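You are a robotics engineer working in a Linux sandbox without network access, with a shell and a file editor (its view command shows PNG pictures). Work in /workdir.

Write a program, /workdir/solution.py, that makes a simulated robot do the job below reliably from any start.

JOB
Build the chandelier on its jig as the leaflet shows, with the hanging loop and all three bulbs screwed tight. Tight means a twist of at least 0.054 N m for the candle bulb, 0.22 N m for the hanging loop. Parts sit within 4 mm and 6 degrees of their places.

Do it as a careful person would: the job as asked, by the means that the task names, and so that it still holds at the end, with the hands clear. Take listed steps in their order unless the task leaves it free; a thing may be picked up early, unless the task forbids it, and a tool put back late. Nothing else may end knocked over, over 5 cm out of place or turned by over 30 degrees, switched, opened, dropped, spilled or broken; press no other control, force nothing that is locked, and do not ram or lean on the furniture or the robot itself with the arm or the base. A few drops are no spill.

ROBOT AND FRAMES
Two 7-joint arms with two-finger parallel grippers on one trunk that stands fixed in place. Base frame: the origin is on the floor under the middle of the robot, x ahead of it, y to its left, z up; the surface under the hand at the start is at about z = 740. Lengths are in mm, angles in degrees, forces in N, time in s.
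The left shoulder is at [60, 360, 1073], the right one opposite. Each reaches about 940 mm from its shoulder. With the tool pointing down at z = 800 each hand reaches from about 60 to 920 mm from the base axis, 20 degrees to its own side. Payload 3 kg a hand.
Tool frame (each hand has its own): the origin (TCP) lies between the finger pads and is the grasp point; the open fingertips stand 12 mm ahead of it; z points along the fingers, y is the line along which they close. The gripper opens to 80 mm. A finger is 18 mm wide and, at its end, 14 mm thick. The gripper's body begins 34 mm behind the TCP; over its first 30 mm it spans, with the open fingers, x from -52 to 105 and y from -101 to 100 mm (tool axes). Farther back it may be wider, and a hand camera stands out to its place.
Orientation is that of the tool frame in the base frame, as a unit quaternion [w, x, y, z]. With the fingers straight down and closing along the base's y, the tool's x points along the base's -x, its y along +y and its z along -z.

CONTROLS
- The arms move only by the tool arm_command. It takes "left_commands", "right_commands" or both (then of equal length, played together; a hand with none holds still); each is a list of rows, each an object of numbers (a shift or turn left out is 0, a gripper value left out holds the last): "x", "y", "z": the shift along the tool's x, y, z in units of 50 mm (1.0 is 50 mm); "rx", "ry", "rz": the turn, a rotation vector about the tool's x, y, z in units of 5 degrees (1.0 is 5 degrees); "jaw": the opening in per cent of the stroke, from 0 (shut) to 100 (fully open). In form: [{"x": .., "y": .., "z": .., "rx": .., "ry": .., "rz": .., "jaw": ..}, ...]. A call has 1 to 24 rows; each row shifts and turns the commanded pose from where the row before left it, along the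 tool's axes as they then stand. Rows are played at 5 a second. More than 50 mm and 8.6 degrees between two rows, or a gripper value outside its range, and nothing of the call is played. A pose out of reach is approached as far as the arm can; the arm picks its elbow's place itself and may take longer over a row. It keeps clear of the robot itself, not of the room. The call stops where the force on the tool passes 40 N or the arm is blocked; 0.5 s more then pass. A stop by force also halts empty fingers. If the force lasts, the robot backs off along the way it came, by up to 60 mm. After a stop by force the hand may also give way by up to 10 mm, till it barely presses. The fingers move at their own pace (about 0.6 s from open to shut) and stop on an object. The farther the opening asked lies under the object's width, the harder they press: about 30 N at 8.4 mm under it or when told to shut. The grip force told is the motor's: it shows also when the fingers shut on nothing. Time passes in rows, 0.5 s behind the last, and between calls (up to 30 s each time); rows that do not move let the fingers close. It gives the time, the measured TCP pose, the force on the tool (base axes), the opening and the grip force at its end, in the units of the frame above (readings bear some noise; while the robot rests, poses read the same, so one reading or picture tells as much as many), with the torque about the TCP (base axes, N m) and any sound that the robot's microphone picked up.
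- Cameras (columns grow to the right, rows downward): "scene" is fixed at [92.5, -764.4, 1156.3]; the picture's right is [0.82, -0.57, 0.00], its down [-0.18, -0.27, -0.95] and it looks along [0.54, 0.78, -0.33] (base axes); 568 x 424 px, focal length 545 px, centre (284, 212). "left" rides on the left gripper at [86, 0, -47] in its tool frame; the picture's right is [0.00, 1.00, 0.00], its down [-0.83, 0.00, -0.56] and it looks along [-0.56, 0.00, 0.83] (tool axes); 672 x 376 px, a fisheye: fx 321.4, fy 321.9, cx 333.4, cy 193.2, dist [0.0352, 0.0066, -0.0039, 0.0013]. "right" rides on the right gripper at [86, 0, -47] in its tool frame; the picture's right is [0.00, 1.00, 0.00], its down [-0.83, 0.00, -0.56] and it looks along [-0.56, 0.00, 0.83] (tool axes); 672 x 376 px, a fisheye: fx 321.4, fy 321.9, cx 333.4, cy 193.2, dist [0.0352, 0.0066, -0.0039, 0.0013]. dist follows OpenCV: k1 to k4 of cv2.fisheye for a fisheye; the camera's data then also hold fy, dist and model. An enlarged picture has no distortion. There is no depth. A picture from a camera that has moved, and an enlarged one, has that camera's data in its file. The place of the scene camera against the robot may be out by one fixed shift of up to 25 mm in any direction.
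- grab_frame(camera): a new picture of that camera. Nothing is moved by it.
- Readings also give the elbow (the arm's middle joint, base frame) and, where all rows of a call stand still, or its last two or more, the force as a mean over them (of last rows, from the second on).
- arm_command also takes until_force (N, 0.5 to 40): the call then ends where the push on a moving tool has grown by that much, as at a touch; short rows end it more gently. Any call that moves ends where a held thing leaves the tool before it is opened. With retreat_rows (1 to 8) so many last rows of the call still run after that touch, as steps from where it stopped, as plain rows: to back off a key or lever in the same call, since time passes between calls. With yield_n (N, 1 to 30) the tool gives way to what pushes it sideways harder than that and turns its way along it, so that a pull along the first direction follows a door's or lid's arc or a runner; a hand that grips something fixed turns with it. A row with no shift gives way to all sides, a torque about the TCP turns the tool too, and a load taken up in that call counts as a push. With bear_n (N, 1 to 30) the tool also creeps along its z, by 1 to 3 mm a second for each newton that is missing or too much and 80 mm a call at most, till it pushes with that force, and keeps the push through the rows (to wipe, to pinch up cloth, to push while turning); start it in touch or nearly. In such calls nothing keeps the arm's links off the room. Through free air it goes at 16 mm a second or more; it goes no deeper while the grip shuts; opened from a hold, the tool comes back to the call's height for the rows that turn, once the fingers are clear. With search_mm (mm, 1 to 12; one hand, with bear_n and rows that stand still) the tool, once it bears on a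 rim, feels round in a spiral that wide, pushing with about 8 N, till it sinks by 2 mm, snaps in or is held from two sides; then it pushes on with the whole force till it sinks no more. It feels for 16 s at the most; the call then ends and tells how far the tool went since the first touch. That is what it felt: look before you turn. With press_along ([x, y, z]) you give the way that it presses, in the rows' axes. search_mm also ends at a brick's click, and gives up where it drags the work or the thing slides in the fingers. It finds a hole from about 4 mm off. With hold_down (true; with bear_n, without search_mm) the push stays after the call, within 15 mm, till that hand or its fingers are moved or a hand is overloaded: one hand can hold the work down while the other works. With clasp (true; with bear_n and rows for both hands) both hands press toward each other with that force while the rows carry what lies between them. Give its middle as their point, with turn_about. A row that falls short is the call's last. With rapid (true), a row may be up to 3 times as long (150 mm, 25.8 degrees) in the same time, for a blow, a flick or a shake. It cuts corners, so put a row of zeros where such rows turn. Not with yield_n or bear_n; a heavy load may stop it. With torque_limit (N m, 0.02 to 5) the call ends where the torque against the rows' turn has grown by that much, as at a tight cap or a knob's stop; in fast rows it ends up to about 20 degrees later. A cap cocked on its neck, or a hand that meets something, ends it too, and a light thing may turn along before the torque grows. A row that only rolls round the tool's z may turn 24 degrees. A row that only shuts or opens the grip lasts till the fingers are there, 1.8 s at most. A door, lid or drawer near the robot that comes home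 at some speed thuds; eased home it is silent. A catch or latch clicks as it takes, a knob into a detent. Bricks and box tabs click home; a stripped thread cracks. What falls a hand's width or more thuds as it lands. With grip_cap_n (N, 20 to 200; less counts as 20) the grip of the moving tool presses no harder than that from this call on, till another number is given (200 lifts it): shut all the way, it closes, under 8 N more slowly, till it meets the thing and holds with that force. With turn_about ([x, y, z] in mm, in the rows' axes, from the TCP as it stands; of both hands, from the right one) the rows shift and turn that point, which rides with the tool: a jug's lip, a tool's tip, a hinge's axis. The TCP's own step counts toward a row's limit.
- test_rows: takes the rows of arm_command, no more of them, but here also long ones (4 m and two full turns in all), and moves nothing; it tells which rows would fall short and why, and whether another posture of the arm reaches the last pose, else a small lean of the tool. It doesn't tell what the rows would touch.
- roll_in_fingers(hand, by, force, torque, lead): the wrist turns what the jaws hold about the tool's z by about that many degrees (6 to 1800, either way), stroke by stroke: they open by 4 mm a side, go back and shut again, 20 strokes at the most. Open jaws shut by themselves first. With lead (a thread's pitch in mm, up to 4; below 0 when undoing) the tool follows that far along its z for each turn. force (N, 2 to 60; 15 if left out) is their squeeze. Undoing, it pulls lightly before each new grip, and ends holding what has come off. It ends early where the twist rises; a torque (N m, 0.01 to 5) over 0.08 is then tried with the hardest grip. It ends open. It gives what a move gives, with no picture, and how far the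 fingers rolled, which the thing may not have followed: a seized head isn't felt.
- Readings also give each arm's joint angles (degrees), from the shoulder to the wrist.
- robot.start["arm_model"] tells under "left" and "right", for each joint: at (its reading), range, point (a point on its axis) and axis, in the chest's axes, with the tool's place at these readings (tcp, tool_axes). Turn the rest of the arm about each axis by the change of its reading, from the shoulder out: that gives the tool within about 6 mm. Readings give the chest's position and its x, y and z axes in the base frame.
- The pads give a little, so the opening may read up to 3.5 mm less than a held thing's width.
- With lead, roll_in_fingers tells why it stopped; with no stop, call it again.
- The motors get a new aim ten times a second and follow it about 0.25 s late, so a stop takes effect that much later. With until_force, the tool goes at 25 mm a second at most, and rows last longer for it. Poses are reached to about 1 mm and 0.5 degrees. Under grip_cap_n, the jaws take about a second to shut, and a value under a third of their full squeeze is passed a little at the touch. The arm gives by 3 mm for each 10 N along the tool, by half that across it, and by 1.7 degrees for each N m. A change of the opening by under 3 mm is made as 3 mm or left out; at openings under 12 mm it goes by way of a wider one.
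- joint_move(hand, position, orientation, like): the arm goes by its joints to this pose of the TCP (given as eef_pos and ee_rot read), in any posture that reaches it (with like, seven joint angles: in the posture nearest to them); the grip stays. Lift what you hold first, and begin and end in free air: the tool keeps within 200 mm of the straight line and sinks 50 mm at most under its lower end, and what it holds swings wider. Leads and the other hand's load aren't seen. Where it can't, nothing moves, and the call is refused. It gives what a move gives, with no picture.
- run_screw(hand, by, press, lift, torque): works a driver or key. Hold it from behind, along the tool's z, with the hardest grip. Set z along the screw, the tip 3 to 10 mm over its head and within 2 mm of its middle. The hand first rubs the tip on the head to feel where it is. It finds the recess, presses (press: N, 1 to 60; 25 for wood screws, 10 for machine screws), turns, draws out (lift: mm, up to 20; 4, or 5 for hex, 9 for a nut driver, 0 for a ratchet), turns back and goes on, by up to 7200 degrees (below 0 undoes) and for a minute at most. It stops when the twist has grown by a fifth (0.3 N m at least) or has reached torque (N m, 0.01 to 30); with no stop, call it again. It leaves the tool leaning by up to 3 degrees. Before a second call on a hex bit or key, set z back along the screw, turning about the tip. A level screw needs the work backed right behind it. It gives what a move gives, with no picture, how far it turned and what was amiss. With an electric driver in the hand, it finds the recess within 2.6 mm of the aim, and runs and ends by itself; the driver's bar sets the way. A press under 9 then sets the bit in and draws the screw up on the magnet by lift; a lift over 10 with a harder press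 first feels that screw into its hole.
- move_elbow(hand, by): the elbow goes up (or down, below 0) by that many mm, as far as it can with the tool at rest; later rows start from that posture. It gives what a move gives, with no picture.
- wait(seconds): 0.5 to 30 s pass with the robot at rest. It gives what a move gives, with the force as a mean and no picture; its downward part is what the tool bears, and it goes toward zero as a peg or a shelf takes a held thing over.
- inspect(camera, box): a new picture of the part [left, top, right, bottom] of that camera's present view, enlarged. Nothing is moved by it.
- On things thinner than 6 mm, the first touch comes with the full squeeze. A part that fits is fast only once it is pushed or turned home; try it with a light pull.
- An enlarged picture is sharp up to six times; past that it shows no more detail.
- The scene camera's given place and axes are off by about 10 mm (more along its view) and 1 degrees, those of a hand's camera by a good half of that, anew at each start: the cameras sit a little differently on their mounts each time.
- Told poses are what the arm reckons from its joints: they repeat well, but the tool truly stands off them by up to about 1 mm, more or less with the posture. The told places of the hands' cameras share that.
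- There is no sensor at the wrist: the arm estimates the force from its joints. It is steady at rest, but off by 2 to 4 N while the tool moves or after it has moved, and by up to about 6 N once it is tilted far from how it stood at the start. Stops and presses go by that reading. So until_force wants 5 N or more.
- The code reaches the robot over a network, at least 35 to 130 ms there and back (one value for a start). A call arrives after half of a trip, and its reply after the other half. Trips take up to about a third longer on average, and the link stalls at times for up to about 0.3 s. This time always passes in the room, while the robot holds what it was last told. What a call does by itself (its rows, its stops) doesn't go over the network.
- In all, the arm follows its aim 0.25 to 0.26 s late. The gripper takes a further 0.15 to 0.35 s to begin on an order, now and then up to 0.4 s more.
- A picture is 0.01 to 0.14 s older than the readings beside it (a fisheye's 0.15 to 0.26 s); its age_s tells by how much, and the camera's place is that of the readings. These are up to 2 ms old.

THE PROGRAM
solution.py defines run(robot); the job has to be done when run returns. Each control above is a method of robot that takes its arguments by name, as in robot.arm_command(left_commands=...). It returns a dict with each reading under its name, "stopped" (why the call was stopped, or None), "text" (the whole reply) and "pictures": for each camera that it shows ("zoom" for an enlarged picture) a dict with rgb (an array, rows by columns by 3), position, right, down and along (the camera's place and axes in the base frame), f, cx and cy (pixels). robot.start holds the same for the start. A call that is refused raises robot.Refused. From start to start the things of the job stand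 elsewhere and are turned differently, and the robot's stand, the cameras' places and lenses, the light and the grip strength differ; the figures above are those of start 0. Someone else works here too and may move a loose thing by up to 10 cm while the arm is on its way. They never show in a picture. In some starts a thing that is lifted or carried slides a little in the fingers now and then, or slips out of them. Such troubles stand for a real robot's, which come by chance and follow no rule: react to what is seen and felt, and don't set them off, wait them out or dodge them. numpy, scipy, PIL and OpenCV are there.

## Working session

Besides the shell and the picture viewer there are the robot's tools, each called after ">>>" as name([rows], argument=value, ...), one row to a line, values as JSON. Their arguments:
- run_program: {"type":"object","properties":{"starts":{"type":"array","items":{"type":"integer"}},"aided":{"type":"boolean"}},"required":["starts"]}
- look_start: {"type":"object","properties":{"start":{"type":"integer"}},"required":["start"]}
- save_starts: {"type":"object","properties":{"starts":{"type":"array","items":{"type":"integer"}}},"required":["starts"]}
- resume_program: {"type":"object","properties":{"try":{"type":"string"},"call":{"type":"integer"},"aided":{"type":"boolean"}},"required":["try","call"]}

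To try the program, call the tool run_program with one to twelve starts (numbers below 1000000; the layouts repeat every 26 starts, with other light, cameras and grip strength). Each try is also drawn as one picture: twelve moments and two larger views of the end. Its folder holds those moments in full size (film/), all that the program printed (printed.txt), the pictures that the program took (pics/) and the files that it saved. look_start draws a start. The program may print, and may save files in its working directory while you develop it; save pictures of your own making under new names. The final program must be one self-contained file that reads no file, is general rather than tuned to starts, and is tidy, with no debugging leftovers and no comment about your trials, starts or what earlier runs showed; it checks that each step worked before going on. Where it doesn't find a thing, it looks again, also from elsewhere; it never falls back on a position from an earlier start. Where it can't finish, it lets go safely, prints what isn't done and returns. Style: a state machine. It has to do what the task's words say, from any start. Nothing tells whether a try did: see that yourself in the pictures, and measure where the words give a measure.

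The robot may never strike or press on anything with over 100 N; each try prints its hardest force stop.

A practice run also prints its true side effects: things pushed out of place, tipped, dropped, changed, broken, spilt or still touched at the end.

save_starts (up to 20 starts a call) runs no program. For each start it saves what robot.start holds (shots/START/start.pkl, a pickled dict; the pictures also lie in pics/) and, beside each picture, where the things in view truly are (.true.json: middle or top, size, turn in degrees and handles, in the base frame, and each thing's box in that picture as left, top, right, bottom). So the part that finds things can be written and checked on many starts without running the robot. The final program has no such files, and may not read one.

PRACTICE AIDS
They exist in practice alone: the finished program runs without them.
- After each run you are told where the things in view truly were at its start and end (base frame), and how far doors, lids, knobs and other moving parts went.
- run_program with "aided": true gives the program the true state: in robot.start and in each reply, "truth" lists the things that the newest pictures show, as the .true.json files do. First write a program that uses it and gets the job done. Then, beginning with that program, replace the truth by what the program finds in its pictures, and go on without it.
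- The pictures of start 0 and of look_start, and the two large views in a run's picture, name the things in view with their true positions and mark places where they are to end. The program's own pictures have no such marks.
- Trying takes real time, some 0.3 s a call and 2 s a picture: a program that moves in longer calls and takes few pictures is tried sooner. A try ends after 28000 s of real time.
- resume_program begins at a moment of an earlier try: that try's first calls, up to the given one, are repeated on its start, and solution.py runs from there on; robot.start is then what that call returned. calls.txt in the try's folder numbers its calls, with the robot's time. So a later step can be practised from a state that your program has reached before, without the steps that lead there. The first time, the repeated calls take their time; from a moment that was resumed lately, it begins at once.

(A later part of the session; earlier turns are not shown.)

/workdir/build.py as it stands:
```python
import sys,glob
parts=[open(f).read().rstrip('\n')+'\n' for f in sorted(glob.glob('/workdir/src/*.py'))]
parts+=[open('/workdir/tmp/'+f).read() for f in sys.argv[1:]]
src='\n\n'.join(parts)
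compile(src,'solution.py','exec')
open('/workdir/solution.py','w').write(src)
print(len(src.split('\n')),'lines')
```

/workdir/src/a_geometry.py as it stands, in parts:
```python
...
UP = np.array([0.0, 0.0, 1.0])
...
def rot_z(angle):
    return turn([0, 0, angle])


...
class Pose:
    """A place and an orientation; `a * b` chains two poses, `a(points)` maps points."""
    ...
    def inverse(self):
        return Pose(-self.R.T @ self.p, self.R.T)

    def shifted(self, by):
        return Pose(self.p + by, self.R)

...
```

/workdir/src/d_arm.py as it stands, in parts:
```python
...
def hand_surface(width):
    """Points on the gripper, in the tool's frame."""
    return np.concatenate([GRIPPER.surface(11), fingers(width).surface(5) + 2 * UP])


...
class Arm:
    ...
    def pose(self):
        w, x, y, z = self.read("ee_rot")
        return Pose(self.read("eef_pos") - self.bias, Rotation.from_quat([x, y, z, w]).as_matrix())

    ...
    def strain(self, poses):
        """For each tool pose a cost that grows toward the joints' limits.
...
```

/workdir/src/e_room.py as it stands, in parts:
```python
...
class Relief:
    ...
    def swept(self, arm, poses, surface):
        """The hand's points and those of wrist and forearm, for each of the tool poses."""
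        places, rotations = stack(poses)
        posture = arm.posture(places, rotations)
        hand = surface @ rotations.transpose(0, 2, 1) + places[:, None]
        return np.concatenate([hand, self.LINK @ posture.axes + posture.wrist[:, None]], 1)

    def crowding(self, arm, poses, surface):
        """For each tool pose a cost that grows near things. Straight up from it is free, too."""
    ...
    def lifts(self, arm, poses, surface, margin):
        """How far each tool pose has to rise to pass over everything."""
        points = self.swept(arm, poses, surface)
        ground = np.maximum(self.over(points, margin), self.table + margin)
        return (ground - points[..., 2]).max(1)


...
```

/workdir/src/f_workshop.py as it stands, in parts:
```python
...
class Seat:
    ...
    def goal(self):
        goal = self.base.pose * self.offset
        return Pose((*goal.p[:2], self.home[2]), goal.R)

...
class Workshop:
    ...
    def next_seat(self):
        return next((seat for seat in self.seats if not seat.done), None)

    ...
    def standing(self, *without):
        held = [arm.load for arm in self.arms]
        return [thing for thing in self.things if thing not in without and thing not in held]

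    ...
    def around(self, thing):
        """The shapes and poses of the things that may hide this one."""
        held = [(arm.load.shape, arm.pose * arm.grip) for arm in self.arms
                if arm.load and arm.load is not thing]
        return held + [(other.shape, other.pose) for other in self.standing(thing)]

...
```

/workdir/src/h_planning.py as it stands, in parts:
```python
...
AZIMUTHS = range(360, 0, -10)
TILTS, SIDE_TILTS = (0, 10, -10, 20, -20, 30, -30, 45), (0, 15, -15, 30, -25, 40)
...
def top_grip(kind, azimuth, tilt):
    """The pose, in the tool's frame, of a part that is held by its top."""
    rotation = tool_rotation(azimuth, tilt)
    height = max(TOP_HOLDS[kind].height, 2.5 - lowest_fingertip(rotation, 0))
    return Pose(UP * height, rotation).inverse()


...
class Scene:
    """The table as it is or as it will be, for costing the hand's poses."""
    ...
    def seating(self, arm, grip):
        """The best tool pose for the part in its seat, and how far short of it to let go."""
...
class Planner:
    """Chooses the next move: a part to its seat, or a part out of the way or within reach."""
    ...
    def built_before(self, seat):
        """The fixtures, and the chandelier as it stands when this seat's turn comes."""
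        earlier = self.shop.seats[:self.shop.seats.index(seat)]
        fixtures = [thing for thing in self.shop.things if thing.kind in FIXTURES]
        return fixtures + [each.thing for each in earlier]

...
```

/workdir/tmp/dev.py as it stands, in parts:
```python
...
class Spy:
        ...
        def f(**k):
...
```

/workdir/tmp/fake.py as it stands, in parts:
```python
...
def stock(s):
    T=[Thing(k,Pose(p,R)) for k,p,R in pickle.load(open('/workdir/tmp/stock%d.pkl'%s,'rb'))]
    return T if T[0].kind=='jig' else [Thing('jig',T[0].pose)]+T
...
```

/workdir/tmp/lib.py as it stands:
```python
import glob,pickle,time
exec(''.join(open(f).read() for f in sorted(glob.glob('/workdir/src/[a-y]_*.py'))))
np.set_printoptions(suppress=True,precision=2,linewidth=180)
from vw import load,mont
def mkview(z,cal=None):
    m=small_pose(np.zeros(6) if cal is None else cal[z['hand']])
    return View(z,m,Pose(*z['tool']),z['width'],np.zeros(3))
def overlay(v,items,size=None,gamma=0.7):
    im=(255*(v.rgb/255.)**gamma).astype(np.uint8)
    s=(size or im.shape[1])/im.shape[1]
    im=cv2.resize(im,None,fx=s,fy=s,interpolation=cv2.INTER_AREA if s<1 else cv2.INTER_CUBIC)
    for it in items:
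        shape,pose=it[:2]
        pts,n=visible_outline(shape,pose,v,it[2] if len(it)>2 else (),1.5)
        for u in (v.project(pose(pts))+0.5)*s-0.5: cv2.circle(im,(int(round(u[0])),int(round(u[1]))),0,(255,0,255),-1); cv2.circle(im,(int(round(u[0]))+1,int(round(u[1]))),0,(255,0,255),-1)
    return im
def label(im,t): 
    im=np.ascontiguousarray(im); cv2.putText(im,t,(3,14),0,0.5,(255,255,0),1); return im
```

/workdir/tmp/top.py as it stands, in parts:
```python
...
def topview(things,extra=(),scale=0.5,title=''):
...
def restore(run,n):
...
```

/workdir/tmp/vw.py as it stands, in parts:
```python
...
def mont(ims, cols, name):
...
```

```bash
cd /workdir; cat src/h_planning.py; cat src/e_room.py
```

```text
# ---------------------------------------------------------------------------------------------
# Planning: which hand takes which part, how, and where to
# ---------------------------------------------------------------------------------------------

# Where a part is held: the height on its axis and its width there; before the fingers shut, how
# far off the hand's middle it lies and how near the nearer finger is. A standing part is held by
# its top. A lying one is held near its foot to be passed on. To be put aside it may also be held
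# askew, by so many degrees.
Hold = namedtuple("Hold", "height width aside gap", defaults=(0, 9))
TOP_HOLDS = {"hub": Hold(195, 10), "arm": Hold(101, 17), "cover": Hold(33.5, 24),
             "column": Hold(71, 22), "collar": Hold(14, 36), "loop": Hold(33, 34),
             "cup": Hold(15, 60), "sleeve": Hold(42, 25), "bulb": Hold(42, 32),
             "shade": Hold(96, 54)}
FOOT_HOLDS = {"arm": Hold(68, 17), "column": Hold(30, 22), "loop": Hold(7, 26),
              "sleeve": Hold(12, 25), "bulb": Hold(6, 11), "shade": Hold(55, 54)}
ASKEW = (0, 25, -25)
ASIDE_HOLDS = {
    "arm": {Hold(68, 17): (0,), Hold(30, 8): (0,)},
    "column": {Hold(height, 22): ASKEW for height in (15, 37, 60)},
    "collar": {Hold(12, 36): (0,), Hold(12, 24): (90,)},
    "sleeve": {Hold(12, 25): ASKEW, Hold(39, 25): ASKEW, Hold(25, 51): (90,)},
    "shade": {Hold(height, 54): (0,) for height in (30, 55, 80)},
    "bulb": {Hold(42, 32): (0,), Hold(41, 35): (20, -20, 40, -40), Hold(32, 64): (90,)},
    "loop": {Hold(7, 26): (0,), Hold(2, 26): (0, 12, -12), Hold(33, 34): (0, 15, -15, 30, -30),
             Hold(24, 51): (60, -60, 75, -75, 90)},
}
AZIMUTHS = range(360, 0, -10)
TILTS, SIDE_TILTS = (0, 10, -10, 20, -20, 30, -30, 45), (0, 15, -15, 30, -25, 40)
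DEEPEST_CONTACT = 9.5
SIGHTING_OFFSETS = {"hub": 0, "arm": 0, "cover": 60, "cup": 35}

# A grasp: tool poses for one hold with their costs, the grips in which it leads to the seat, and
# whether those are the other hand's.
Grasp = namedtuple("Grasp", "hold tools costs grips passed_on", defaults=((), False))
Choice = namedtuple("Choice", "cost tool drop", defaults=(np.inf, None, 0.0))
# A plan: `arm` takes `part` at `tool`, and `placer` brings it in `grip` to a seat or to a spot.
Plan = namedtuple("Plan", "cost part arm hold tool placer grip spot",
                  defaults=(np.inf, *[None] * 7))


def opening_for(hold):
    return min(hold.width + 2 * (hold.gap + hold.aside), STROKE)


def tilt_cost(tilt):
    return 0.07 * abs(tilt) + 0.002 * tilt ** 2


def cost_of(option):
    return option.cost


def best_of(costs, tools, drops=None):
    best = int(np.argmin(costs))
    return Choice(costs[best], tools[best], 0.0 if drops is None else drops[best])


def lowest_fingertip(rotation, width):
    corners = np.array(list(product((-9.5, 9.5), (-width / 2 - 14, width / 2 + 14), [12])))
    return (corners @ rotation[2]).min()


@lru_cache(maxsize=None)
def top_grip(kind, azimuth, tilt):
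    """The pose, in the tool's frame, of a part that is held by its top."""
    rotation = tool_rotation(azimuth, tilt)
    height = max(TOP_HOLDS[kind].height, 2.5 - lowest_fingertip(rotation, 0))
    return Pose(UP * height, rotation).inverse()


def settled(kind, hold, grip):
    """The grip once the fingers have shut: they centre the part, and set a tube square to them."""
    centre, closing = grip(UP * hold.height), vec(0, 1, 0)
    if kind in TWO_WAY_PARTS and abs(grip.axis @ closing) < 0.6:
        grip = grip.turned(aligning(grip.axis, across(grip.axis, closing)), centre)
    return grip.shifted(-closing * centre[1])


def rising_way(tool):
    """The most upward direction that stays midway between the fingers."""
    return across(UP, tool.R[:, 1])


def hovering(seat, tool):
    """The tool pose above its pose at the seat, off to one side for the camera to see the host."""
    aside = SIGHTING_OFFSETS.get(seat.kind, 14) * heading(bearing(tool.R[:, 0]))
    return tool.shifted(UP * (seat.depth + 22) - aside)


def top_grasps(part):
    kind = part.kind
    groups = [(AZIMUTHS, 0)] if kind != "loop" else [((0, 180), 0)]
    if kind == "arm":
        groups = [([side + skew], abs(skew) / 8)
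                  for side, skew in product((90, 270), (0, 30, -30, 60, -60))]
    elif kind == "hub":
        groups = [([azimuth], 0) for azimuth in range(0, 360, 30)]
    for tilt, (azimuths, cost) in product(TILTS, groups):
        tools = [part.pose * top_grip(kind, azimuth, tilt).inverse() for azimuth in azimuths]
        yield Grasp(TOP_HOLDS[kind], tools, np.full(len(tools), cost + tilt_cost(tilt)),
                    [top_grip(kind, azimuths[0], tilt)])


def side_grasp(part, hold, skews, flips, tilts):
    """Tool poses round a lying part, each as deep as the table allows or a little higher."""
    centre, tools, costs = part.pose(UP * hold.height), [], []
    leans, asides = (0,) if hold.aside else (0, 12, -12, 24, -24), {hold.aside, -hold.aside}
    for skew, flip, tilt, lean, aside in product(skews, flips, tilts, leans, asides):
        azimuth = bearing(-part.pose.axis) + skew + flip
        tool = Pose(centre, turn(lean * heading(azimuth)) @ tool_rotation(azimuth, tilt))
        way = rising_way(tool)
        least = (TABLE + 1.5 - centre[2] - lowest_fingertip(tool.R, opening_for(hold))) / way[2]
        for rise in np.arange(max(least, 0), DEEPEST_CONTACT, 3):
            tools.append(tool.shifted(way * rise + aside * tool.R[:, 1]))
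            costs.append(tilt_cost(tilt) + 2 * tilt_cost(lean) + min(abs(skew) / 6, 6)
                         + 0.1 * rise ** 2 + 0.6 * hold.aside + 2 * (9 - hold.gap))
    return Grasp(hold, tools, np.array(costs))


def side_grasps(part):
    kind = part.kind
    if kind in FOOT_HOLDS:
        under = 90 * round(bearing(-part.pose.R[2]) / 90) if kind == "arm" else 0
        grasp = side_grasp(part, FOOT_HOLDS[kind], [0], [0], (0, -12, -24))
        grips = [top_grip(kind, under, tilt) for tilt in (0, 10)]
        yield grasp._replace(grips=grips, passed_on=True)
    else:
        grasp = side_grasp(part, Hold(12, 36), [0], [0], [40])
        yield grasp._replace(grips=[tool.inverse() * part.pose for tool in grasp.tools[:1]])
    for hold, skews in ASIDE_HOLDS[kind].items():
        widest = hold._replace(aside=max(0, (STROKE - 18 - hold.width) / 2))
        for variant in dict.fromkeys((hold, widest, hold._replace(gap=4))):
            yield side_grasp(part, variant, skews, (0, 180), SIDE_TILTS)


@lru_cache(maxsize=40)
def grasps(kind, pose):
    lying = kind in ASIDE_HOLDS and not is_upright(pose)
    found = (side_grasps if lying else top_grasps)(Thing(kind, pose))
    return [grasp for grasp in found if grasp.tools]


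def free_turns(costs):
    """For each step of a clockwise round, how many steps on from it are roomy as well."""
    ahead = np.array([np.roll(costs < 8, -step) for step in range(len(costs))])
    return np.maximum(np.cumprod(ahead, 0).sum(0) - 1, 0)


class Scene:
    """The table as it is or as it will be, for costing the hand's poses."""

    def __init__(self, shop, things, seat=None):
        self.shop, self.seat = shop, seat
        self.relief = Relief(TABLE, [thing.surface(2.5) for thing in things])
        self.seatings = {}
        if seat:
            under = [thing for thing in things if flat_distance(thing.pose.p, seat.goal.p) < 6]
            self.under = Relief(0, [thing.surface(2) for thing in under])
            self.around = Relief(TABLE, [each.surface(2.5) for each in things if each not in under])

    def holding(self, arm, hold, tools, costs=0.0):
        """The best of these tool poses for taking a part up or putting it down."""
        costs = costs + self.relief.crowding(arm, tools, hand_surface(opening_for(hold)))
        for rise in (70, TALLEST_PART + 25):
            costs += 0.15 * arm.strain([tool.shifted(UP * rise) for tool in tools])
        return best_of(costs, tools)

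    def setting(self, arm, hold, grip, spot, slack=0):
        """The best tool pose for having a part just over the spot, turned by `slack` at most.

        A lying part may touch down with one end first, so that the hand can stay more upright.
        """
        hold, yaws = hold._replace(aside=0), np.arange(-slack, slack + 1, 10)
        level, costs, best = spot * grip.inverse(), abs(yaws) / 20, Choice()
        swings = np.arange(0, angle_between(level.axis, -UP) + 1, 15)
        if is_upright(spot):
            yaws, costs, swings = [0] if hold == TOP_HOLDS["arm"] else AZIMUTHS, 0.0, [0]
        for swing in swings:
            tool = level.turned(turn(swing * unit(np.cross(UP, level.axis))), level.p)
            sunk = TABLE - tool.p[2] - lowest_fingertip(tool.R, opening_for(hold))
            tool = tool.shifted(UP * np.clip(sunk + 3, 3, 12))
            tools = [tool.turned(rot_z(yaw), spot(UP * hold.height)) for yaw in yaws]
            extra = max(sunk, 0) + (10 + swing if swing else 0)
            best = min(best, self.holding(arm, hold, tools, costs + extra), key=cost_of)
            if best.cost < max(TIGHT, swing + 25):
                break
        return best

    def seating(self, arm, grip):
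        """The best tool pose for the part in its seat, and how far short of it to let go."""
        if (arm, grip) not in self.seatings:
            seat, surface = self.seat, hand_surface(opening_for(TOP_HOLDS[self.seat.kind]))
            tools = [seat.goal * Pose(R=rot_z(azimuth)) * grip.inverse()
                     for azimuth in ([0] if seat.kind in KEYED_PARTS else AZIMUTHS)]
            drops = np.maximum(self.under.lifts(arm, tools, surface, 3), 0)
            lowest = [tool.shifted(UP * drop) for tool, drop in zip(tools, drops)]
            costs = self.around.crowding(arm, lowest, surface)
            if seat.thread:
                costs = costs + 60 / (1 + free_turns(costs))
            costs += 0.2 * drops + 0.1 * arm.strain([tool.shifted(UP * (seat.depth + 45))
                                                     for tool in tools])
            costs += 0.1 * arm.strain([hovering(seat, tool).shifted(UP * 20) for tool in tools])
            costs[drops > np.clip(seat.depth - 25, 0, 30)] = np.inf
            self.seatings[arm, grip] = best_of(costs, tools, drops)
        return self.seatings[arm, grip]

    def pick(self, part, arms=None, height=None):
        """The best plan for just taking the part up, anywhere or at this height on its axis."""
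        best = Plan()
        for grasp, arm in product(grasps(part.kind, part.pose), arms or self.shop.arms):
            if grasp.costs.min() + 1 < best.cost and height in (None, grasp.hold.height):
                pick = self.holding(arm, *grasp[:3])
                if pick.cost < best.cost:
                    best = Plan(pick.cost, part, arm, grasp.hold, pick.tool, arm)
        return best

    def delivery(self, part):
        """The best plan for bringing the part straight to the seat."""
        best = Plan()
        for grasp, arm in product(grasps(part.kind, part.pose), self.shop.arms):
            placer = self.shop.other(arm) if grasp.passed_on else arm
            for grip in grasp.grips if grasp.costs.min() + 2 < best.cost else ():
                onward = self.seating(placer, grip).cost
                if grasp.costs.min() + onward < best.cost:
                    pick = self.holding(arm, *grasp[:3])
                    if pick.cost + onward < best.cost:
                        cost = pick.cost + onward
                        best = Plan(cost, part, arm, grasp.hold, pick.tool, placer, grip)
        return best


class Planner:
    """Chooses the next move: a part to its seat, or a part out of the way or within reach."""
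    MOST_MOVES = 4

    def __init__(self, shop):
        self.shop = shop
        self.verdicts = {}
        self.moves = Counter()

    def next_plan(self, seat):
        loose = self.shop.loose()
        parts = [part for part in loose if part.kind == seat.kind]
        awkward = [part for part in loose if part not in parts and self.in_the_way(part)]
        stuck = [part for part in parts if flat_distance(part.pose.p, seat.goal.p) < 20]
        parts = stuck or parts
        plan = next((plan for plan in self.options(seat, parts, awkward) if plan.part), None)
        if plan is None:
            raise CannotFinish(f"no hand can bring a {seat.kind} to its place")
        self.moves[plan.part] += plan.spot is not None
        return plan

    def options(self, seat, parts, awkward):
        """Plans in the order of preference: roomy ones before those that pass close by things."""
        limits = (TIGHT, 3 * TIGHT)
        for limit, part in product(limits, awkward):
            yield self.removal(part, limit)
        direct = min((self.scene([part], seat).delivery(part) for part in parts), key=cost_of)
        for limit in limits:
            if direct.cost < limit:
                yield direct
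            for part in parts:
                yield self.unblocking(part, Scene.delivery, limit, seat)
            for part in parts:
                yield self.removal(part, limit)

    def scene(self, without, seat=None):
        return Scene(self.shop, self.shop.standing(*without), seat)

    def seats_for(self, part):
        return [seat for seat in self.shop.seats
                if seat.kind == part.kind and seat.part in (None, part)]

    def built_before(self, seat):
        """The fixtures, and the chandelier as it stands when this seat's turn comes."""
        earlier = self.shop.seats[:self.shop.seats.index(seat)]
        fixtures = [thing for thing in self.shop.things if thing.kind in FIXTURES]
        return fixtures + [each.thing for each in earlier]

    def in_the_way(self, part):
        """Whether the growing chandelier would touch the part, or shut the hands out from it."""
        if self.verdicts.get(part, [None])[0] is not part.pose:
            whole = Relief(TABLE, [seat.thing.surface(2.5) for seat in self.shop.seats])
            later = Scene(self.shop, self.built_before(self.seats_for(part)[-1]))
            covered = whole.over(part.surface(6), 9).max() > TABLE
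            self.verdicts[part] = part.pose, covered or later.pick(part).cost >= TIGHT
        return self.verdicts[part][1]

    def removal(self, part, limit):
        """A plan that puts the part aside or else, first, a neighbour that hinders this."""
        plan = self.putting_aside(part, limit)
        return plan if plan.part else self.unblocking(part, Scene.pick, limit)

    def unblocking(self, part, attempt, limit, seat=None):
        """A plan that puts aside a neighbour which hinders the attempt."""
        places = [part.pose.p, seat.goal.p] if seat else [part.pose.p]

        def works_without(things):
            return attempt(self.scene([part, *things], seat), part).cost < limit

        def distance(thing):
            return min(flat_distance(thing.pose.p, place) for place in places)

        def harmlessness(thing):
            return thing.kind == "hub", distance(thing) - thing.surface(8)[:, 2].max()

        near = [each for each in self.shop.movable() if each is not part and distance(each) < 230]
        near.sort(key=harmlessness)
        if works_without([]):
            return Plan()
        while works_without(near):
            needed = list(near)
            for thing in near[::-1]:
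                if works_without([other for other in needed if other is not thing]):
                    needed.remove(thing)
            for thing in needed:
                if (plan := self.putting_aside(thing, limit, places)).part:
                    return plan
                near.remove(thing)
        return Plan()

    def spots(self, part, pose, avoid=()):
        """Free spots of the table for a part that is turned like this, with costs; best first."""
        shop, pose = self.shop, set_on_table(part.kind, pose)
        places = grid(*shop.area, 25)
        taken = shop.standing(part) + [seat.thing for seat in shop.seats]
        room = cKDTree(np.concatenate([thing.surface(8)[:, :2] for thing in taken]))
        size = np.ptp(pose(part.shape.surface(8))[:, :2], axis=0).max() / 2
        gaps = room.query(places[:, :2])[0] - size
        for place in avoid:
            gaps = np.minimum(gaps, np.linalg.norm((places - place)[:, :2], axis=1) - size - 130)
        shifts = (places - pose(part.shape.middle)) * (1, 1, 0)
        costs = 0.12 * np.maximum(110 - gaps, 0) + np.linalg.norm(shifts, axis=1) / 200
        return [(costs[i], pose.shifted(shifts[i])) for i in np.argsort(costs) if gaps[i] > 12]

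    def putting_aside(self, part, limit, avoid=()):
        """The best plan that leaves the part where it can later be fetched, or moved on, from."""
        if self.moves[part] >= self.MOST_MOVES or (part.kind == "arm" and is_upright(part.pose)):
            return Plan()
        now, seats = self.scene([part]), self.seats_for(part)
        seat = seats[0] if seats[0] is self.shop.next_seat() else seats[-1]
        heights = {grasp.hold.height for grasp in grasps(part.kind, part.pose)}
        picks = [now.pick(part, [arm], height)
                 for arm, height in product(self.shop.arms, heights if limit > TIGHT else [None])]
        picks = sorted((plan for plan in picks if plan.cost < limit), key=cost_of)[:3]
        waiting = [each.kind for each in self.shop.seats[self.shop.seats.index(seat):]]
        others = [each for each in self.shop.loose() if each.kind in waiting and each is not part]
        later = Scene(self.shop, self.built_before(seat) + others, seat)
        best = Plan()
        for cost, spot in self.spots(part, part.pose, avoid) if picks else ():
            if cost + 12 > best.cost:
                break
            for yaw, plan in product([0] if is_upright(part.pose) else range(0, 360, 30), picks):
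                turned = spot.turned(rot_z(yaw), spot(part.shape.middle))
                grip = settled(part.kind, plan.hold, plan.tool.inverse() * part.pose)
                there = plan.cost + now.setting(plan.arm, plan.hold, grip, turned).cost
                if there < limit and cost + there + 2 < best.cost:
                    moved = Thing(part.kind, turned)
                    onward = later.delivery(moved).cost
                    if onward >= limit > TIGHT:
                        onward = 2 * TIGHT + later.pick(moved).cost
                    if onward < limit and cost + there + onward < best.cost:
                        best = plan._replace(cost=cost + there + onward, spot=turned)
        return best
# ---------------------------------------------------------------------------------------------
# Keeping clear of things
# ---------------------------------------------------------------------------------------------

TIGHT = 40.0
KEYED_PARTS, TURNED_PARTS = ("hub", "arm"), ("hub", "arm", "loop")


class Thing:
    """Something on the table or in a hand, with its shape and its last known pose."""

    def __init__(self, kind, pose, shape=None):
        self.kind, self.pose = kind, pose
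        self.shape = shape or SHAPES[kind]

    def surface(self, spacing):
        return self.pose(self.shape.surface(spacing))

    def seen_at(self, pose):
        """Takes on a measured pose; how a round part is turned about its axis cannot be seen."""
        unspun = Pose(pose.p, aligning(self.pose.axis, pose.axis) @ self.pose.R)
        self.pose = pose if self.kind in TURNED_PARTS else unspun


class Relief:
    """The height of what stands over each spot of the table, widened by several margins."""
    CELL, CORNER, SIZE = 2.0, vec(0, -1000), (650, 1000)
    MARGINS, COSTS = (2.5, 5, 9, 14, 22), (np.inf, TIGHT, 5, 1.5, 0.5, 0)
    LINK = FOREARM_LINK.surface(14)[~FOREARM_LINK.hides(FOREARM_LINK.surface(14))]

    def __init__(self, table, clouds):
        self.table = table
        self.height = np.zeros(self.SIZE, np.float32)
        for cloud in clouds:
            np.maximum.at(self.height.ravel(), self.cells(cloud), cloud[:, 2])
        self.widened = {}

    def cells(self, points):
        index = [((points[..., i] - self.CORNER[i]) / self.CELL + 0.5).astype(int) for i in (0, 1)]
        return np.ravel_multi_index(index, self.SIZE, mode="clip")

    def widen(self, margin):
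        if margin not in self.widened:
            line = np.arange(-int(margin / self.CELL), int(margin / self.CELL) + 1) * self.CELL
            disc = (np.hypot(*np.meshgrid(line, line)) <= margin + 0.5).astype(np.uint8)
            self.widened[margin] = cv2.dilate(self.height, disc).ravel() + 0.6 * margin
        return self.widened[margin]

    def over(self, points, margin):
        return self.widen(margin)[self.cells(points)]

    def swept(self, arm, poses, surface):
        """The hand's points and those of wrist and forearm, for each of the tool poses."""
        places, rotations = stack(poses)
        posture = arm.posture(places, rotations)
        hand = surface @ rotations.transpose(0, 2, 1) + places[:, None]
        return np.concatenate([hand, self.LINK @ posture.axes + posture.wrist[:, None]], 1)

    def crowding(self, arm, poses, surface):
        """For each tool pose a cost that grows near things. Straight up from it is free, too."""
        costs = arm.strain(poses)
        able = np.flatnonzero(np.isfinite(costs))
        if len(able):
            points = self.swept(arm, [poses[i] for i in able], surface)
            cells, heights = self.cells(points), points[..., 2].astype(np.float32)
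            free = sum((self.widen(margin)[cells] < heights).all(1) for margin in self.MARGINS)
            costs[able] += np.array(self.COSTS)[free]
            gap = np.clip(0.15 * (np.linalg.norm(surface, axis=1) - 50), 0.5, None)
            grounded = (heights[:, :len(surface)] < self.table + gap).any(1)
            astray = ((points[..., 1] < arm.lane[0]) | (points[..., 1] > arm.lane[1])).any(1)
            costs[able[grounded | astray]] = np.inf
        return costs + arm.misgivings(poses)

    def lifts(self, arm, poses, surface, margin):
        """How far each tool pose has to rise to pass over everything."""
        points = self.swept(arm, poses, surface)
        ground = np.maximum(self.over(points, margin), self.table + margin)
        return (ground - points[..., 2]).max(1)


def lean_and_azimuth(arm, pose, roll=None):
    """Splits a tool orientation; the azimuth is the one that the wrist's last joint can take."""
    lean = aligning(-UP, pose.axis)
    azimuth = bearing((lean.T @ pose.R)[:, 0])
    roll = arm.posture(*stack([pose])).roll[0] if roll is None else roll
    near = 180 + wrap(bearing(arm.shoulder - pose.p) - 180) + arm.side * roll
    return vec(*turn_of(lean), near + wrap(azimuth - near))


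def upper_hull(values):
    """The lowest line over the values that rises once and then falls."""
    return np.minimum(np.maximum.accumulate(values), np.maximum.accumulate(values[::-1])[::-1])


def detours(arm, first, last):
    """Stations between two states of the hand (place, lean, azimuth); direct ones come first."""
    def drawn_in(state, by):
        return np.r_[state[:3] + by * heading(bearing(arm.shoulder - state[:3])), state[3:]]

    for pull in (0, 60, 140, -100):
        yield [drawn_in(first, pull), drawn_in(last, pull)]
    middle, sideways = (first + last)[:3] / 2, heading(bearing(last - first) + 90)
    for bow, turned in product((0, 150, -150), (last, first)):
        yield [np.r_[middle + bow * sideways, turned[3:]]]


def routes(arm, goal, relief):
    """Ways that rise, pass over all things and end straight above the goal; best first."""
    start, surface = arm.aim, arm.surface()
    first = np.r_[start.p, lean_and_azimuth(arm, start, arm.angles[6])]
    last = np.r_[goal.p, lean_and_azimuth(arm, goal)]
    for margin, stations in product((22, 14, 9), detours(arm, first, last)):
        states = [first]
        for station in (*stations, last):
            step = station - states[-1]
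            count = math.ceil(max(np.linalg.norm(step[:2]) / 14, np.linalg.norm(step[3:]) / 4))
            states += list(np.linspace(states[-1], station, count + 1)[1:])
        poses = [Pose(s[:3], turn(s[3:6]) @ tool_rotation(s[6])) for s in states + [last]]
        lifts = np.maximum(relief.lifts(arm, poses, surface, margin), 0)
        heights = upper_hull(np.array([pose.p[2] for pose in poses]) + lifts)
        heights = ndimage.maximum_filter1d(heights, 3)
        poses = [Pose((*pose.p[:2], z), pose.R) for pose, z in zip(poses, heights)]
        if np.isfinite(arm.strain(poses[1:])).all():
            yield [poses[0], *poses[:-1:2], poses[-1], poses[-1]]
```

```bash
cd /workdir/runs; for r in 044* 045*; do echo $r $(grep -h "^CAL left" $r/dev.txt | sed 's/.*\] \[//'); grep -h "PLAN" $r/dev.txt | awk '{c=$NF; if (c>25) print "    ", $2, $(NF-1), c}' | tr '\n' ';'; echo; done; cat ../tmp/top.py
```

```text
044_start79 509.5 -99. 740. ]
     bulb ] 25.8;
044_start85 510.6 -100.3 740. ]
     loop 756.8] 25.9;
044_start88 710.6 100. 740. ]
     shade ] 26.6;     bulb ] 39.8;
044_start89 510.1 -100.5 740. ]

044_start94 660. -49.7 740. ]
     sleeve 752.5] 25.1;
044_start99 460.4 -149.8 740. ]
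     cup seat 48.2;
045_start107 659.8 49.2 740. ]
     bulb ] 32.1;
045_start118 560.5 -48.8 740. ]

045_start121 559.4 -0.1 740. ]
     bulb ] 31.5;
045_start85 510.5 -100.4 740. ]

045_start88 710.4 100. 740. ]
     shade ] 26.7;     bulb ] 40.5;     loop 756.8] 112.9;     loop 756.8] 179.5;     cup seat 49.5;     cup seat 49.5;
045_start99 460.4 -149.7 740. ]
     bulb seat 25.3;
from lib import *
import sys
COL={'arm':(0,0,0),'cover':(60,60,60),'column':(0,0,200),'collar':(200,150,0),'loop':(200,0,0),'cup':(220,180,60),'sleeve':(0,160,0),'bulb':(255,0,255),'shade':(0,200,220),'hub':(120,80,40),'rack':(150,110,70),'strip':(170,130,90),'leaflet':(200,200,200)}
def topview(things,extra=(),scale=0.5,title=''):
    im=np.full((int(800*scale),int(1400*scale),3),255,np.uint8)
    def px(p): return (np.c_[(700-p[:,1]),(1000-p[:,0])]*scale).astype(int)
    for t in sorted(things,key=lambda t:t.kind not in('leaflet','rack','strip','hub')):
        u=px(t.surface(2.5)); ok=(u>=0).all(1)&(u<im.shape[1::-1]).all(1); im[u[ok,1],u[ok,0]]=COL.get(t.kind,(0,0,0))
    for c,col in extra:
        u=px(c); ok=(u>=0).all(1)&(u<im.shape[1::-1]).all(1); im[u[ok,1],u[ok,0]]=col
    cv2.putText(im,title,(3,14),0,0.5,(255,0,0),1)
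    return im
def stock(s):
    T=[Thing(k,Pose(p,R)) for k,p,R in pickle.load(open('/workdir/tmp/stock%d.pkl'%s,'rb'))]
    return T if T[0].kind=='jig' else [Thing('jig',T[0].pose)]+T
if __name__=='__main__':
    mont([topview(stock(s),title=str(s)) for s in (0,3,5,7,15,16,20,21)],2,'a.png')
def restore(run,n):
    st=pickle.load(open('/workdir/runs/%s/st%04d.pkl'%(run.replace('_','_start'),n),'rb'))
    class Fake: start=pickle.load(open('/workdir/shots/%d/start.pkl'%(int(run.split('_')[1])%26),'rb'))
    s=Workshop(Fake)
    s.things=[Thing(k,Pose(p,R)) for k,p,R in st['things']]; T=s.things; s.set_jig(T[0].pose); s.things=T; s.jig=T[0]; s.lay_out(); s.area=st['area']
    for x,(i,d) in zip(s.seats,st['seats']): x.part,x.done=(None if i is None else s.things[i]),d
    for a,(m,bias,parked,lane) in zip(s.arms,st['arms']): a.mount,a.bias,a.parked,a.lane,a.calibrated=Pose(*m),bias,parked,lane,True
    return s
```

```bash
cd /workdir; python3 build.py >/dev/null; cd tmp; cat > t30.py <<'E'
from top import *
np.set_printoptions(suppress=True,precision=1,linewidth=220)
s=restore('045_88',788); seat=s.next_seat(); print(seat.kind,seat.goal.p)
sc=Scene(s,s.standing(),seat)
for arm in s.arms:
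    for tilt in TILTS:
        g=top_grip('cup',0,tilt)
        tools=[seat.goal*Pose(R=rot_z(a))*g.inverse() for a in AZIMUTHS]
        c=sc.seating(arm,g)
        print(arm.name,tilt,'%.1f'%c.cost,c.drop, 'strain',np.isfinite(arm.strain(tools)).sum(), 'crowd',np.sort(sc.around.crowding(arm,[t.shifted(UP*c.drop) for t in tools],hand_surface(78)))[:4], 'drops',np.maximum(sc.under.lifts(arm,tools,hand_surface(78),3),0).min())
c=sc.seating(s.arms[0],top_grip('cup',0,30))
mont([topview(s.things,[(sc.around.swept(s.arms[0],[c.tool],hand_surface(78))[0][::3],(255,0,0))],1.0)],1,'a.png')
for k in ('sleeve','bulb','shade'):
    seat=[x for x in s.seats if x.kind==k][0]
    sc=Scene(s,Planner(s).built_before(seat),seat)
    print(k,[(a.name[0],t,round(sc.seating(a,top_grip(k,0,t)).cost,1)) for a in s.arms for t in (0,10,20,30)])
E
python3 t30.py
```

```text
cup [834.9 100.5 816.5]
left 0 inf 7.219964572466779 strain 0 crowd [inf inf inf inf] drops 7.186545267581209
left 10 inf 6.735015932315946 strain 8 crowd [inf inf inf inf] drops 6.726845904346419
left -10 inf 6.758588838772312 strain 11 crowd [inf inf inf inf] drops 6.726845904346419
left 20 inf 3.648990887997911 strain 11 crowd [inf inf inf inf] drops 3.632917680005903
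left -20 inf 3.639996454693801 strain 14 crowd [inf inf inf inf] drops 3.632917680005903
left 30 44.9 3.832161707934006 strain 12 crowd [43.5  inf  inf  inf] drops 3.8096231729290366
left -30 inf 3.8713202956628265 strain 15 crowd [43.5  inf  inf  inf] drops 3.8096231729290366
left 45 43.7 0.0 strain 14 crowd [43.2  inf  inf  inf] drops 0.0
right 0 inf 7.219964572466779 strain 0 crowd [inf inf inf inf] drops 7.186545267581209
right 10 inf 6.735015932315946 strain 0 crowd [inf inf inf inf] drops 6.726845904346419
right -10 inf 6.758588838772312 strain 0 crowd [inf inf inf inf] drops 6.726845904346419
right 20 inf 3.648990887997911 strain 0 crowd [inf inf inf inf] drops 3.632917680005903
right -20 inf 3.639996454693801 strain 0 crowd [inf inf inf inf] drops 3.632917680005903
right 30 inf 3.8102601368681235 strain 0 crowd [inf inf inf inf] drops 3.8096231729290366
right -30 inf 3.8713202956628265 strain 0 crowd [inf inf inf inf] drops 3.8096231729290366
right 45 inf 0.0 strain 2 crowd [inf inf inf inf] drops 0.0
sleeve [('l', 0, np.float64(inf)), ('l', 10, np.float64(3.5)), ('l', 20, np.float64(inf)), ('l', 30, np.float64(44.1)), ('r', 0, np.float64(inf)), ('r', 10, np.float64(inf)), ('r', 20, np.float64(inf)), ('r', 30, np.float64(inf))]
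bulb [('l', 0, np.float64(inf)), ('l', 10, np.float64(15.6)), ('l', 20, np.float64(11.1)), ('l', 30, np.float64(11.8)), ('r', 0, np.float64(inf)), ('r', 10, np.float64(inf)), ('r', 20, np.float64(inf)), ('r', 30, np.float64(inf))]
shade [('l', 0, np.float64(inf)), ('l', 10, np.float64(inf)), ('l', 20, np.float64(1.6)), ('l', 30, np.float64(1.4)), ('r', 0, np.float64(inf)), ('r', 10, np.float64(inf)), ('r', 20, np.float64(inf)), ('r', 30, np.float64(inf))]
```

View /workdir/tmp/a.png

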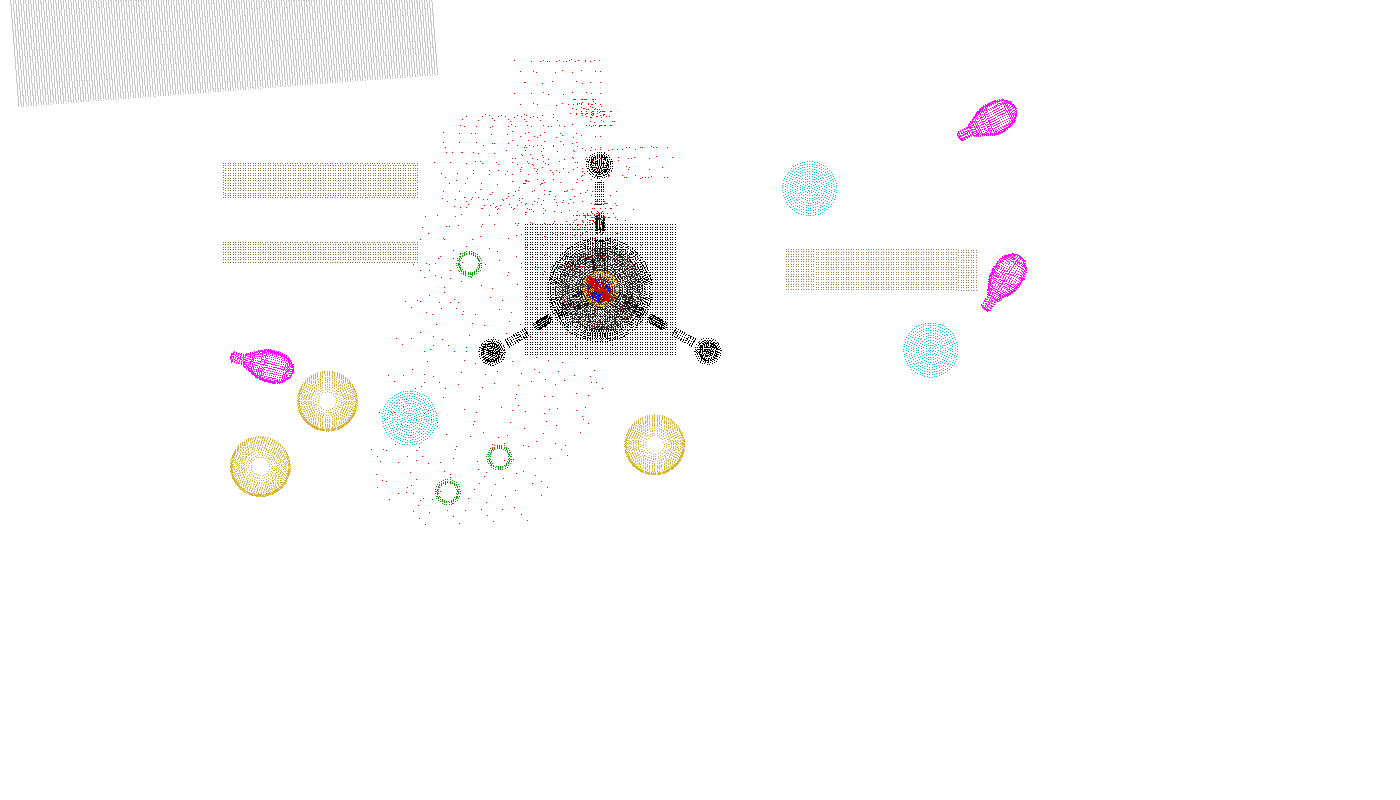

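```bash
cd /workdir/tmp; cat > t31.py <<'E'
from top import *
np.set_printoptions(suppress=True,precision=1,linewidth=220)
s=restore('045_88',788); seat=s.next_seat()
sc=Scene(s,s.standing(),seat); arm=s.arms[0]
for extra in (0,8,16,24,30):
    row=[]
    for tilt in (10,-10,15,20,-20,25,30,-30,45):
        g=top_grip('cup',0,tilt)
        A=np.arange(0,360,2.5)
        tools=[(seat.goal*Pose(R=rot_z(a))*g.inverse()) for a in A]
        d=np.maximum(np.maximum(sc.under.lifts(arm,tools,hand_surface(78),3),0),extra)
        c=sc.around.crowding(arm,[t.shifted(UP*x) for t,x in zip(tools,d)],hand_surface(78))
        row.append('%d:%.0f(%d)'%(tilt,c.min(),(c<50).sum()))
    print(extra,row)
import os
for L in range(26):
    if os.path.exists('stock%d.pkl'%L): print(L,stock(L)[0].pose.p.round(),end='; ')
E
python3 t31.py; cat fake.py | head -70; cat fk2.py
```

```text
0 ['10:inf(0)', '-10:inf(0)', '15:inf(0)', '20:inf(0)', '-20:inf(0)', '25:inf(0)', '30:44(1)', '-30:44(1)', '45:43(1)']
8 ['10:inf(0)', '-10:inf(0)', '15:inf(0)', '20:inf(0)', '-20:inf(0)', '25:inf(0)', '30:43(1)', '-30:43(1)', '45:9(2)']
16 ['10:inf(0)', '-10:8(5)', '15:1040(0)', '20:inf(0)', '-20:inf(0)', '25:inf(0)', '30:43(1)', '-30:43(1)', '45:9(2)']
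24 ['10:4(28)', '-10:3(23)', '15:9(4)', '20:inf(0)', '-20:inf(0)', '25:inf(0)', '30:43(1)', '-30:43(1)', '45:8(2)']
30 ['10:3(28)', '-10:3(23)', '15:5(21)', '20:8(3)', '-20:6(8)', '25:inf(0)', '30:43(1)', '-30:43(1)', '45:8(2)']
0 [560.  50. 740.]; 1 [ 510. -100.  740.]; 2 [560. -50. 740.]; 3 [660.  52. 740.]; 4 [609.  50. 740.]; 5 [660.   0. 740.]; 6 [610.  -0. 740.]; 7 [ 510. -100.  740.]; 8 [609. 100. 740.]; 9 [609. 100. 740.]; 10 [710. 100. 740.]; 11 [511. -98. 740.]; 12 [510. -49. 740.]; 13 [509.  -1. 740.]; 14 [560. -50. 740.]; 15 [659. -49. 740.]; 16 [660. -50. 740.]; 17 [561.  -1. 740.]; 18 [611. -50. 740.]; 19 [560.  50. 740.]; 20 [561.   2. 740.]; 21 [ 459. -150.  740.]; 22 [561. 101. 740.]; 23 [610.  -0. 740.]; 24 [611. -99. 740.]; 25 [560. -49. 740.]; import os
os.environ['OMP_NUM_THREADS']=os.environ['OPENBLAS_NUM_THREADS']='1'
import glob,pickle,time,sys
exec(''.join(open(f).read() for f in sorted(glob.glob('/workdir/src/[a-y]_*.py'))))
np.set_printoptions(suppress=True,precision=1,linewidth=180)
def stock(s):
    T=[Thing(k,Pose(p,R)) for k,p,R in pickle.load(open('/workdir/tmp/stock%d.pkl'%s,'rb'))]
    return T if T[0].kind=='jig' else [Thing('jig',T[0].pose)]+T
class Robot:
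    class Refused(Exception): pass
    def __init__(s,n):
        s.start=pickle.load(open('/workdir/shots/%d/start.pkl'%n,'rb')); st=s.start
        chest=Pose(st['chest position'],np.array(st['chest axes']).T)
        s.L={h:Linkage(st['arm_model'][h],chest) for h in HANDS}
        for L in s.L.values(): L.low[5]=-33
        s.q={h:np.array(st[h+'_joint angles']) for h in HANDS}; s.cmd={h:s.L[h].chain(s.q[h])[0] for h in HANDS}
        s.w={h:80. for h in HANDS}; s.f={h:0. for h in HANDS}; s.calls=Counter(); s.t=0; s.ext={'elbow':(-1e9,''),'q6':(-1e9,''),'q3':(-1e9,''),'link':(-1e9,''),'hop':(-1e9,'')}; s.shop=None; s.state=''; s.rel=None; s.verbose=False
        st.update(s.reply())
    def reply(s,stopped=None):
        r={'time':s.t,'stopped':stopped,'text':''}
        for h in HANDS:
            T,P,A=s.L[h].chain(s.q[h]); x,y,z,w=Rotation.from_matrix(T.R).as_quat()
            r.update({h+'_eef_pos':T.p,h+'_ee_rot':[w,x,y,z],h+'_joint angles':s.q[h],h+'_elbow':P[3],h+'_grip_width':s.w[h],h+'_finger_force':s.f[h],h+'_moment':[0,0,0],h+'_force':[0,0,0]})
        return r
    def note(s,k,v,h):
        if v>s.ext[k][0]: s.ext[k]=(v,'%s/%s/%d'%(s.state,h[0],sum(s.calls.values())))
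    def watch(s,h):
        q=s.q[h]; T,P,A=s.L[h].chain(q)
        if h=='left' and s.shop and s.shop.jig: s.note('elbow',P[3][1]-s.shop.jig.pose.p[1]-590,h)
        s.note('q6',-q[5],h); s.note('q3',abs(q[2]),h)
        if s.rel is not None:
            z=A[4]*np.sign(A[4]@(P[4]-P[3])); y=-A[5]*(1 if h=='left' else -1); F=np.array([np.cross(y,z),y,z])
            pts=Relief.LINK@F+P[4]; s.note('link',(s.rel.over(pts,2.5)-pts[:,2]).max(),h)
    def rowsim(s,h,rows,real):
        q,c,L=s.q[h],s.cmd[h],s.L[h]
        for r in rows:
            g=c*Pose(50*vec(*(r.get(k,0) for k in 'xyz')),turn(5*vec(*(r.get('r'+k,0) for k in 'xyz'))))
            if real and (np.linalg.norm(g.p-c.p)>50.01 or np.linalg.norm(turn_of(g.R@c.R.T))>8.6): raise s.Refused('row too long')
            for p in steps_along(c,[g],25,5):
                q2=L.reaching(q,p)
                if (q2<L.low).any() or (q2>L.high).any() or abs(q2-q).max()>40:
                    if real: s.q[h]=q; s.cmd[h]=L.chain(q)[0]
                    return False
                q=q2
            c=g
            if real:
                s.q[h],s.cmd[h]=q,c; s.t+=0.2; s.watch(h)
                if 'jaw' in r: s.w[h]=r['jaw']*0.8; s.f[h]=0
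        return True
    def arm_command(s,left_commands=None,right_commands=None,**k):
        h='left' if left_commands else 'right'; s.calls['cmd']+=1; s.t+=0.5
        ok=s.rowsim(h,left_commands or right_commands,True)
        if s.verbose: print(sum(s.calls.values()),h,len(left_commands or right_commands),s.cmd[h].p,s.q[h].round(),ok)
        if not ok: print('   fell short',s.state,h,s.q[h])
        return s.reply()
    def test_rows(s,left_commands=None,right_commands=None):
        s.calls['test']+=1
        ok=s.rowsim('left' if left_commands else 'right',left_commands or right_commands,False); s.calls['short']+=not ok
        return {'text':'' if ok else 'fall short'}
    def joint_move(s,hand,position,orientation,like):
        s.calls['joint']+=1; s.t+=1; L=s.L[hand]; w,x,y,z=orientation; g=Pose(position,Rotation.from_quat([x,y,z,w]).as_matrix())
        q=L.reaching(np.array(like),g); mid=L.chain((q+s.q[hand])/2)[0]; s.note('hop',np.linalg.norm(mid.p-(g.p+s.cmd[hand].p)/2),hand)
        s.q[hand],s.cmd[hand]=q,g; s.watch(hand)
        if s.verbose: print(sum(s.calls.values()),hand,'J',g.p,q.round())
        return s.reply()
    def wait(s,seconds): s.calls['wait']+=1; return s.reply()
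def shut_on(self,width):
    R=self.robot; R.w[self.name]=width-1; R.f[self.name]=30; self.readings.update(R.reply()); return True
Arm.shut_on=shut_on
Arm.frame=lambda self:None
import fake,sys
from fake import *
_w=Workshop.way_to
def way_to(s,arm,goal):
    r=_w(s,arm,goal)
    if r is None:
        print('NOWAY',arm.robot.state,arm.name,arm.aim.p,arm.angles.round(),'goal',goal.p,lean_and_azimuth(arm,goal).round(),'from',lean_and_azimuth(arm,arm.aim,arm.angles[6]).round(),'bend/roll/span',[np.round(x) for x in arm.posture(*stack([goal]))[3:]],arm.strain([goal]))
        other=s.other(arm); n=0
        for way in islice(routes(arm,goal,s.relief(other.pose(other.surface()))),10):
            n+=1; L=arm.linkage; a=arm.angles; steps=steps_along(arm.aim,[*way,goal]); N=len(steps)
            while steps:
                leg=L.leg(a,steps)
                if not leg: break
                a,steps=[*leg,*L.raising(leg[-1])][-1],steps[len(leg):]
            if n<5: print('   route',n,'left',len(steps),'of',N,a.round(),(L.reaching(a,steps[0]).round(),steps[0].p,L.chain(a)[1][3]) if steps else arm.reaches([*way,goal]))
        print('   routes',n)
    return r
Workshop.way_to=way_to
for n in sys.argv[1:]: sim(int(n))
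```

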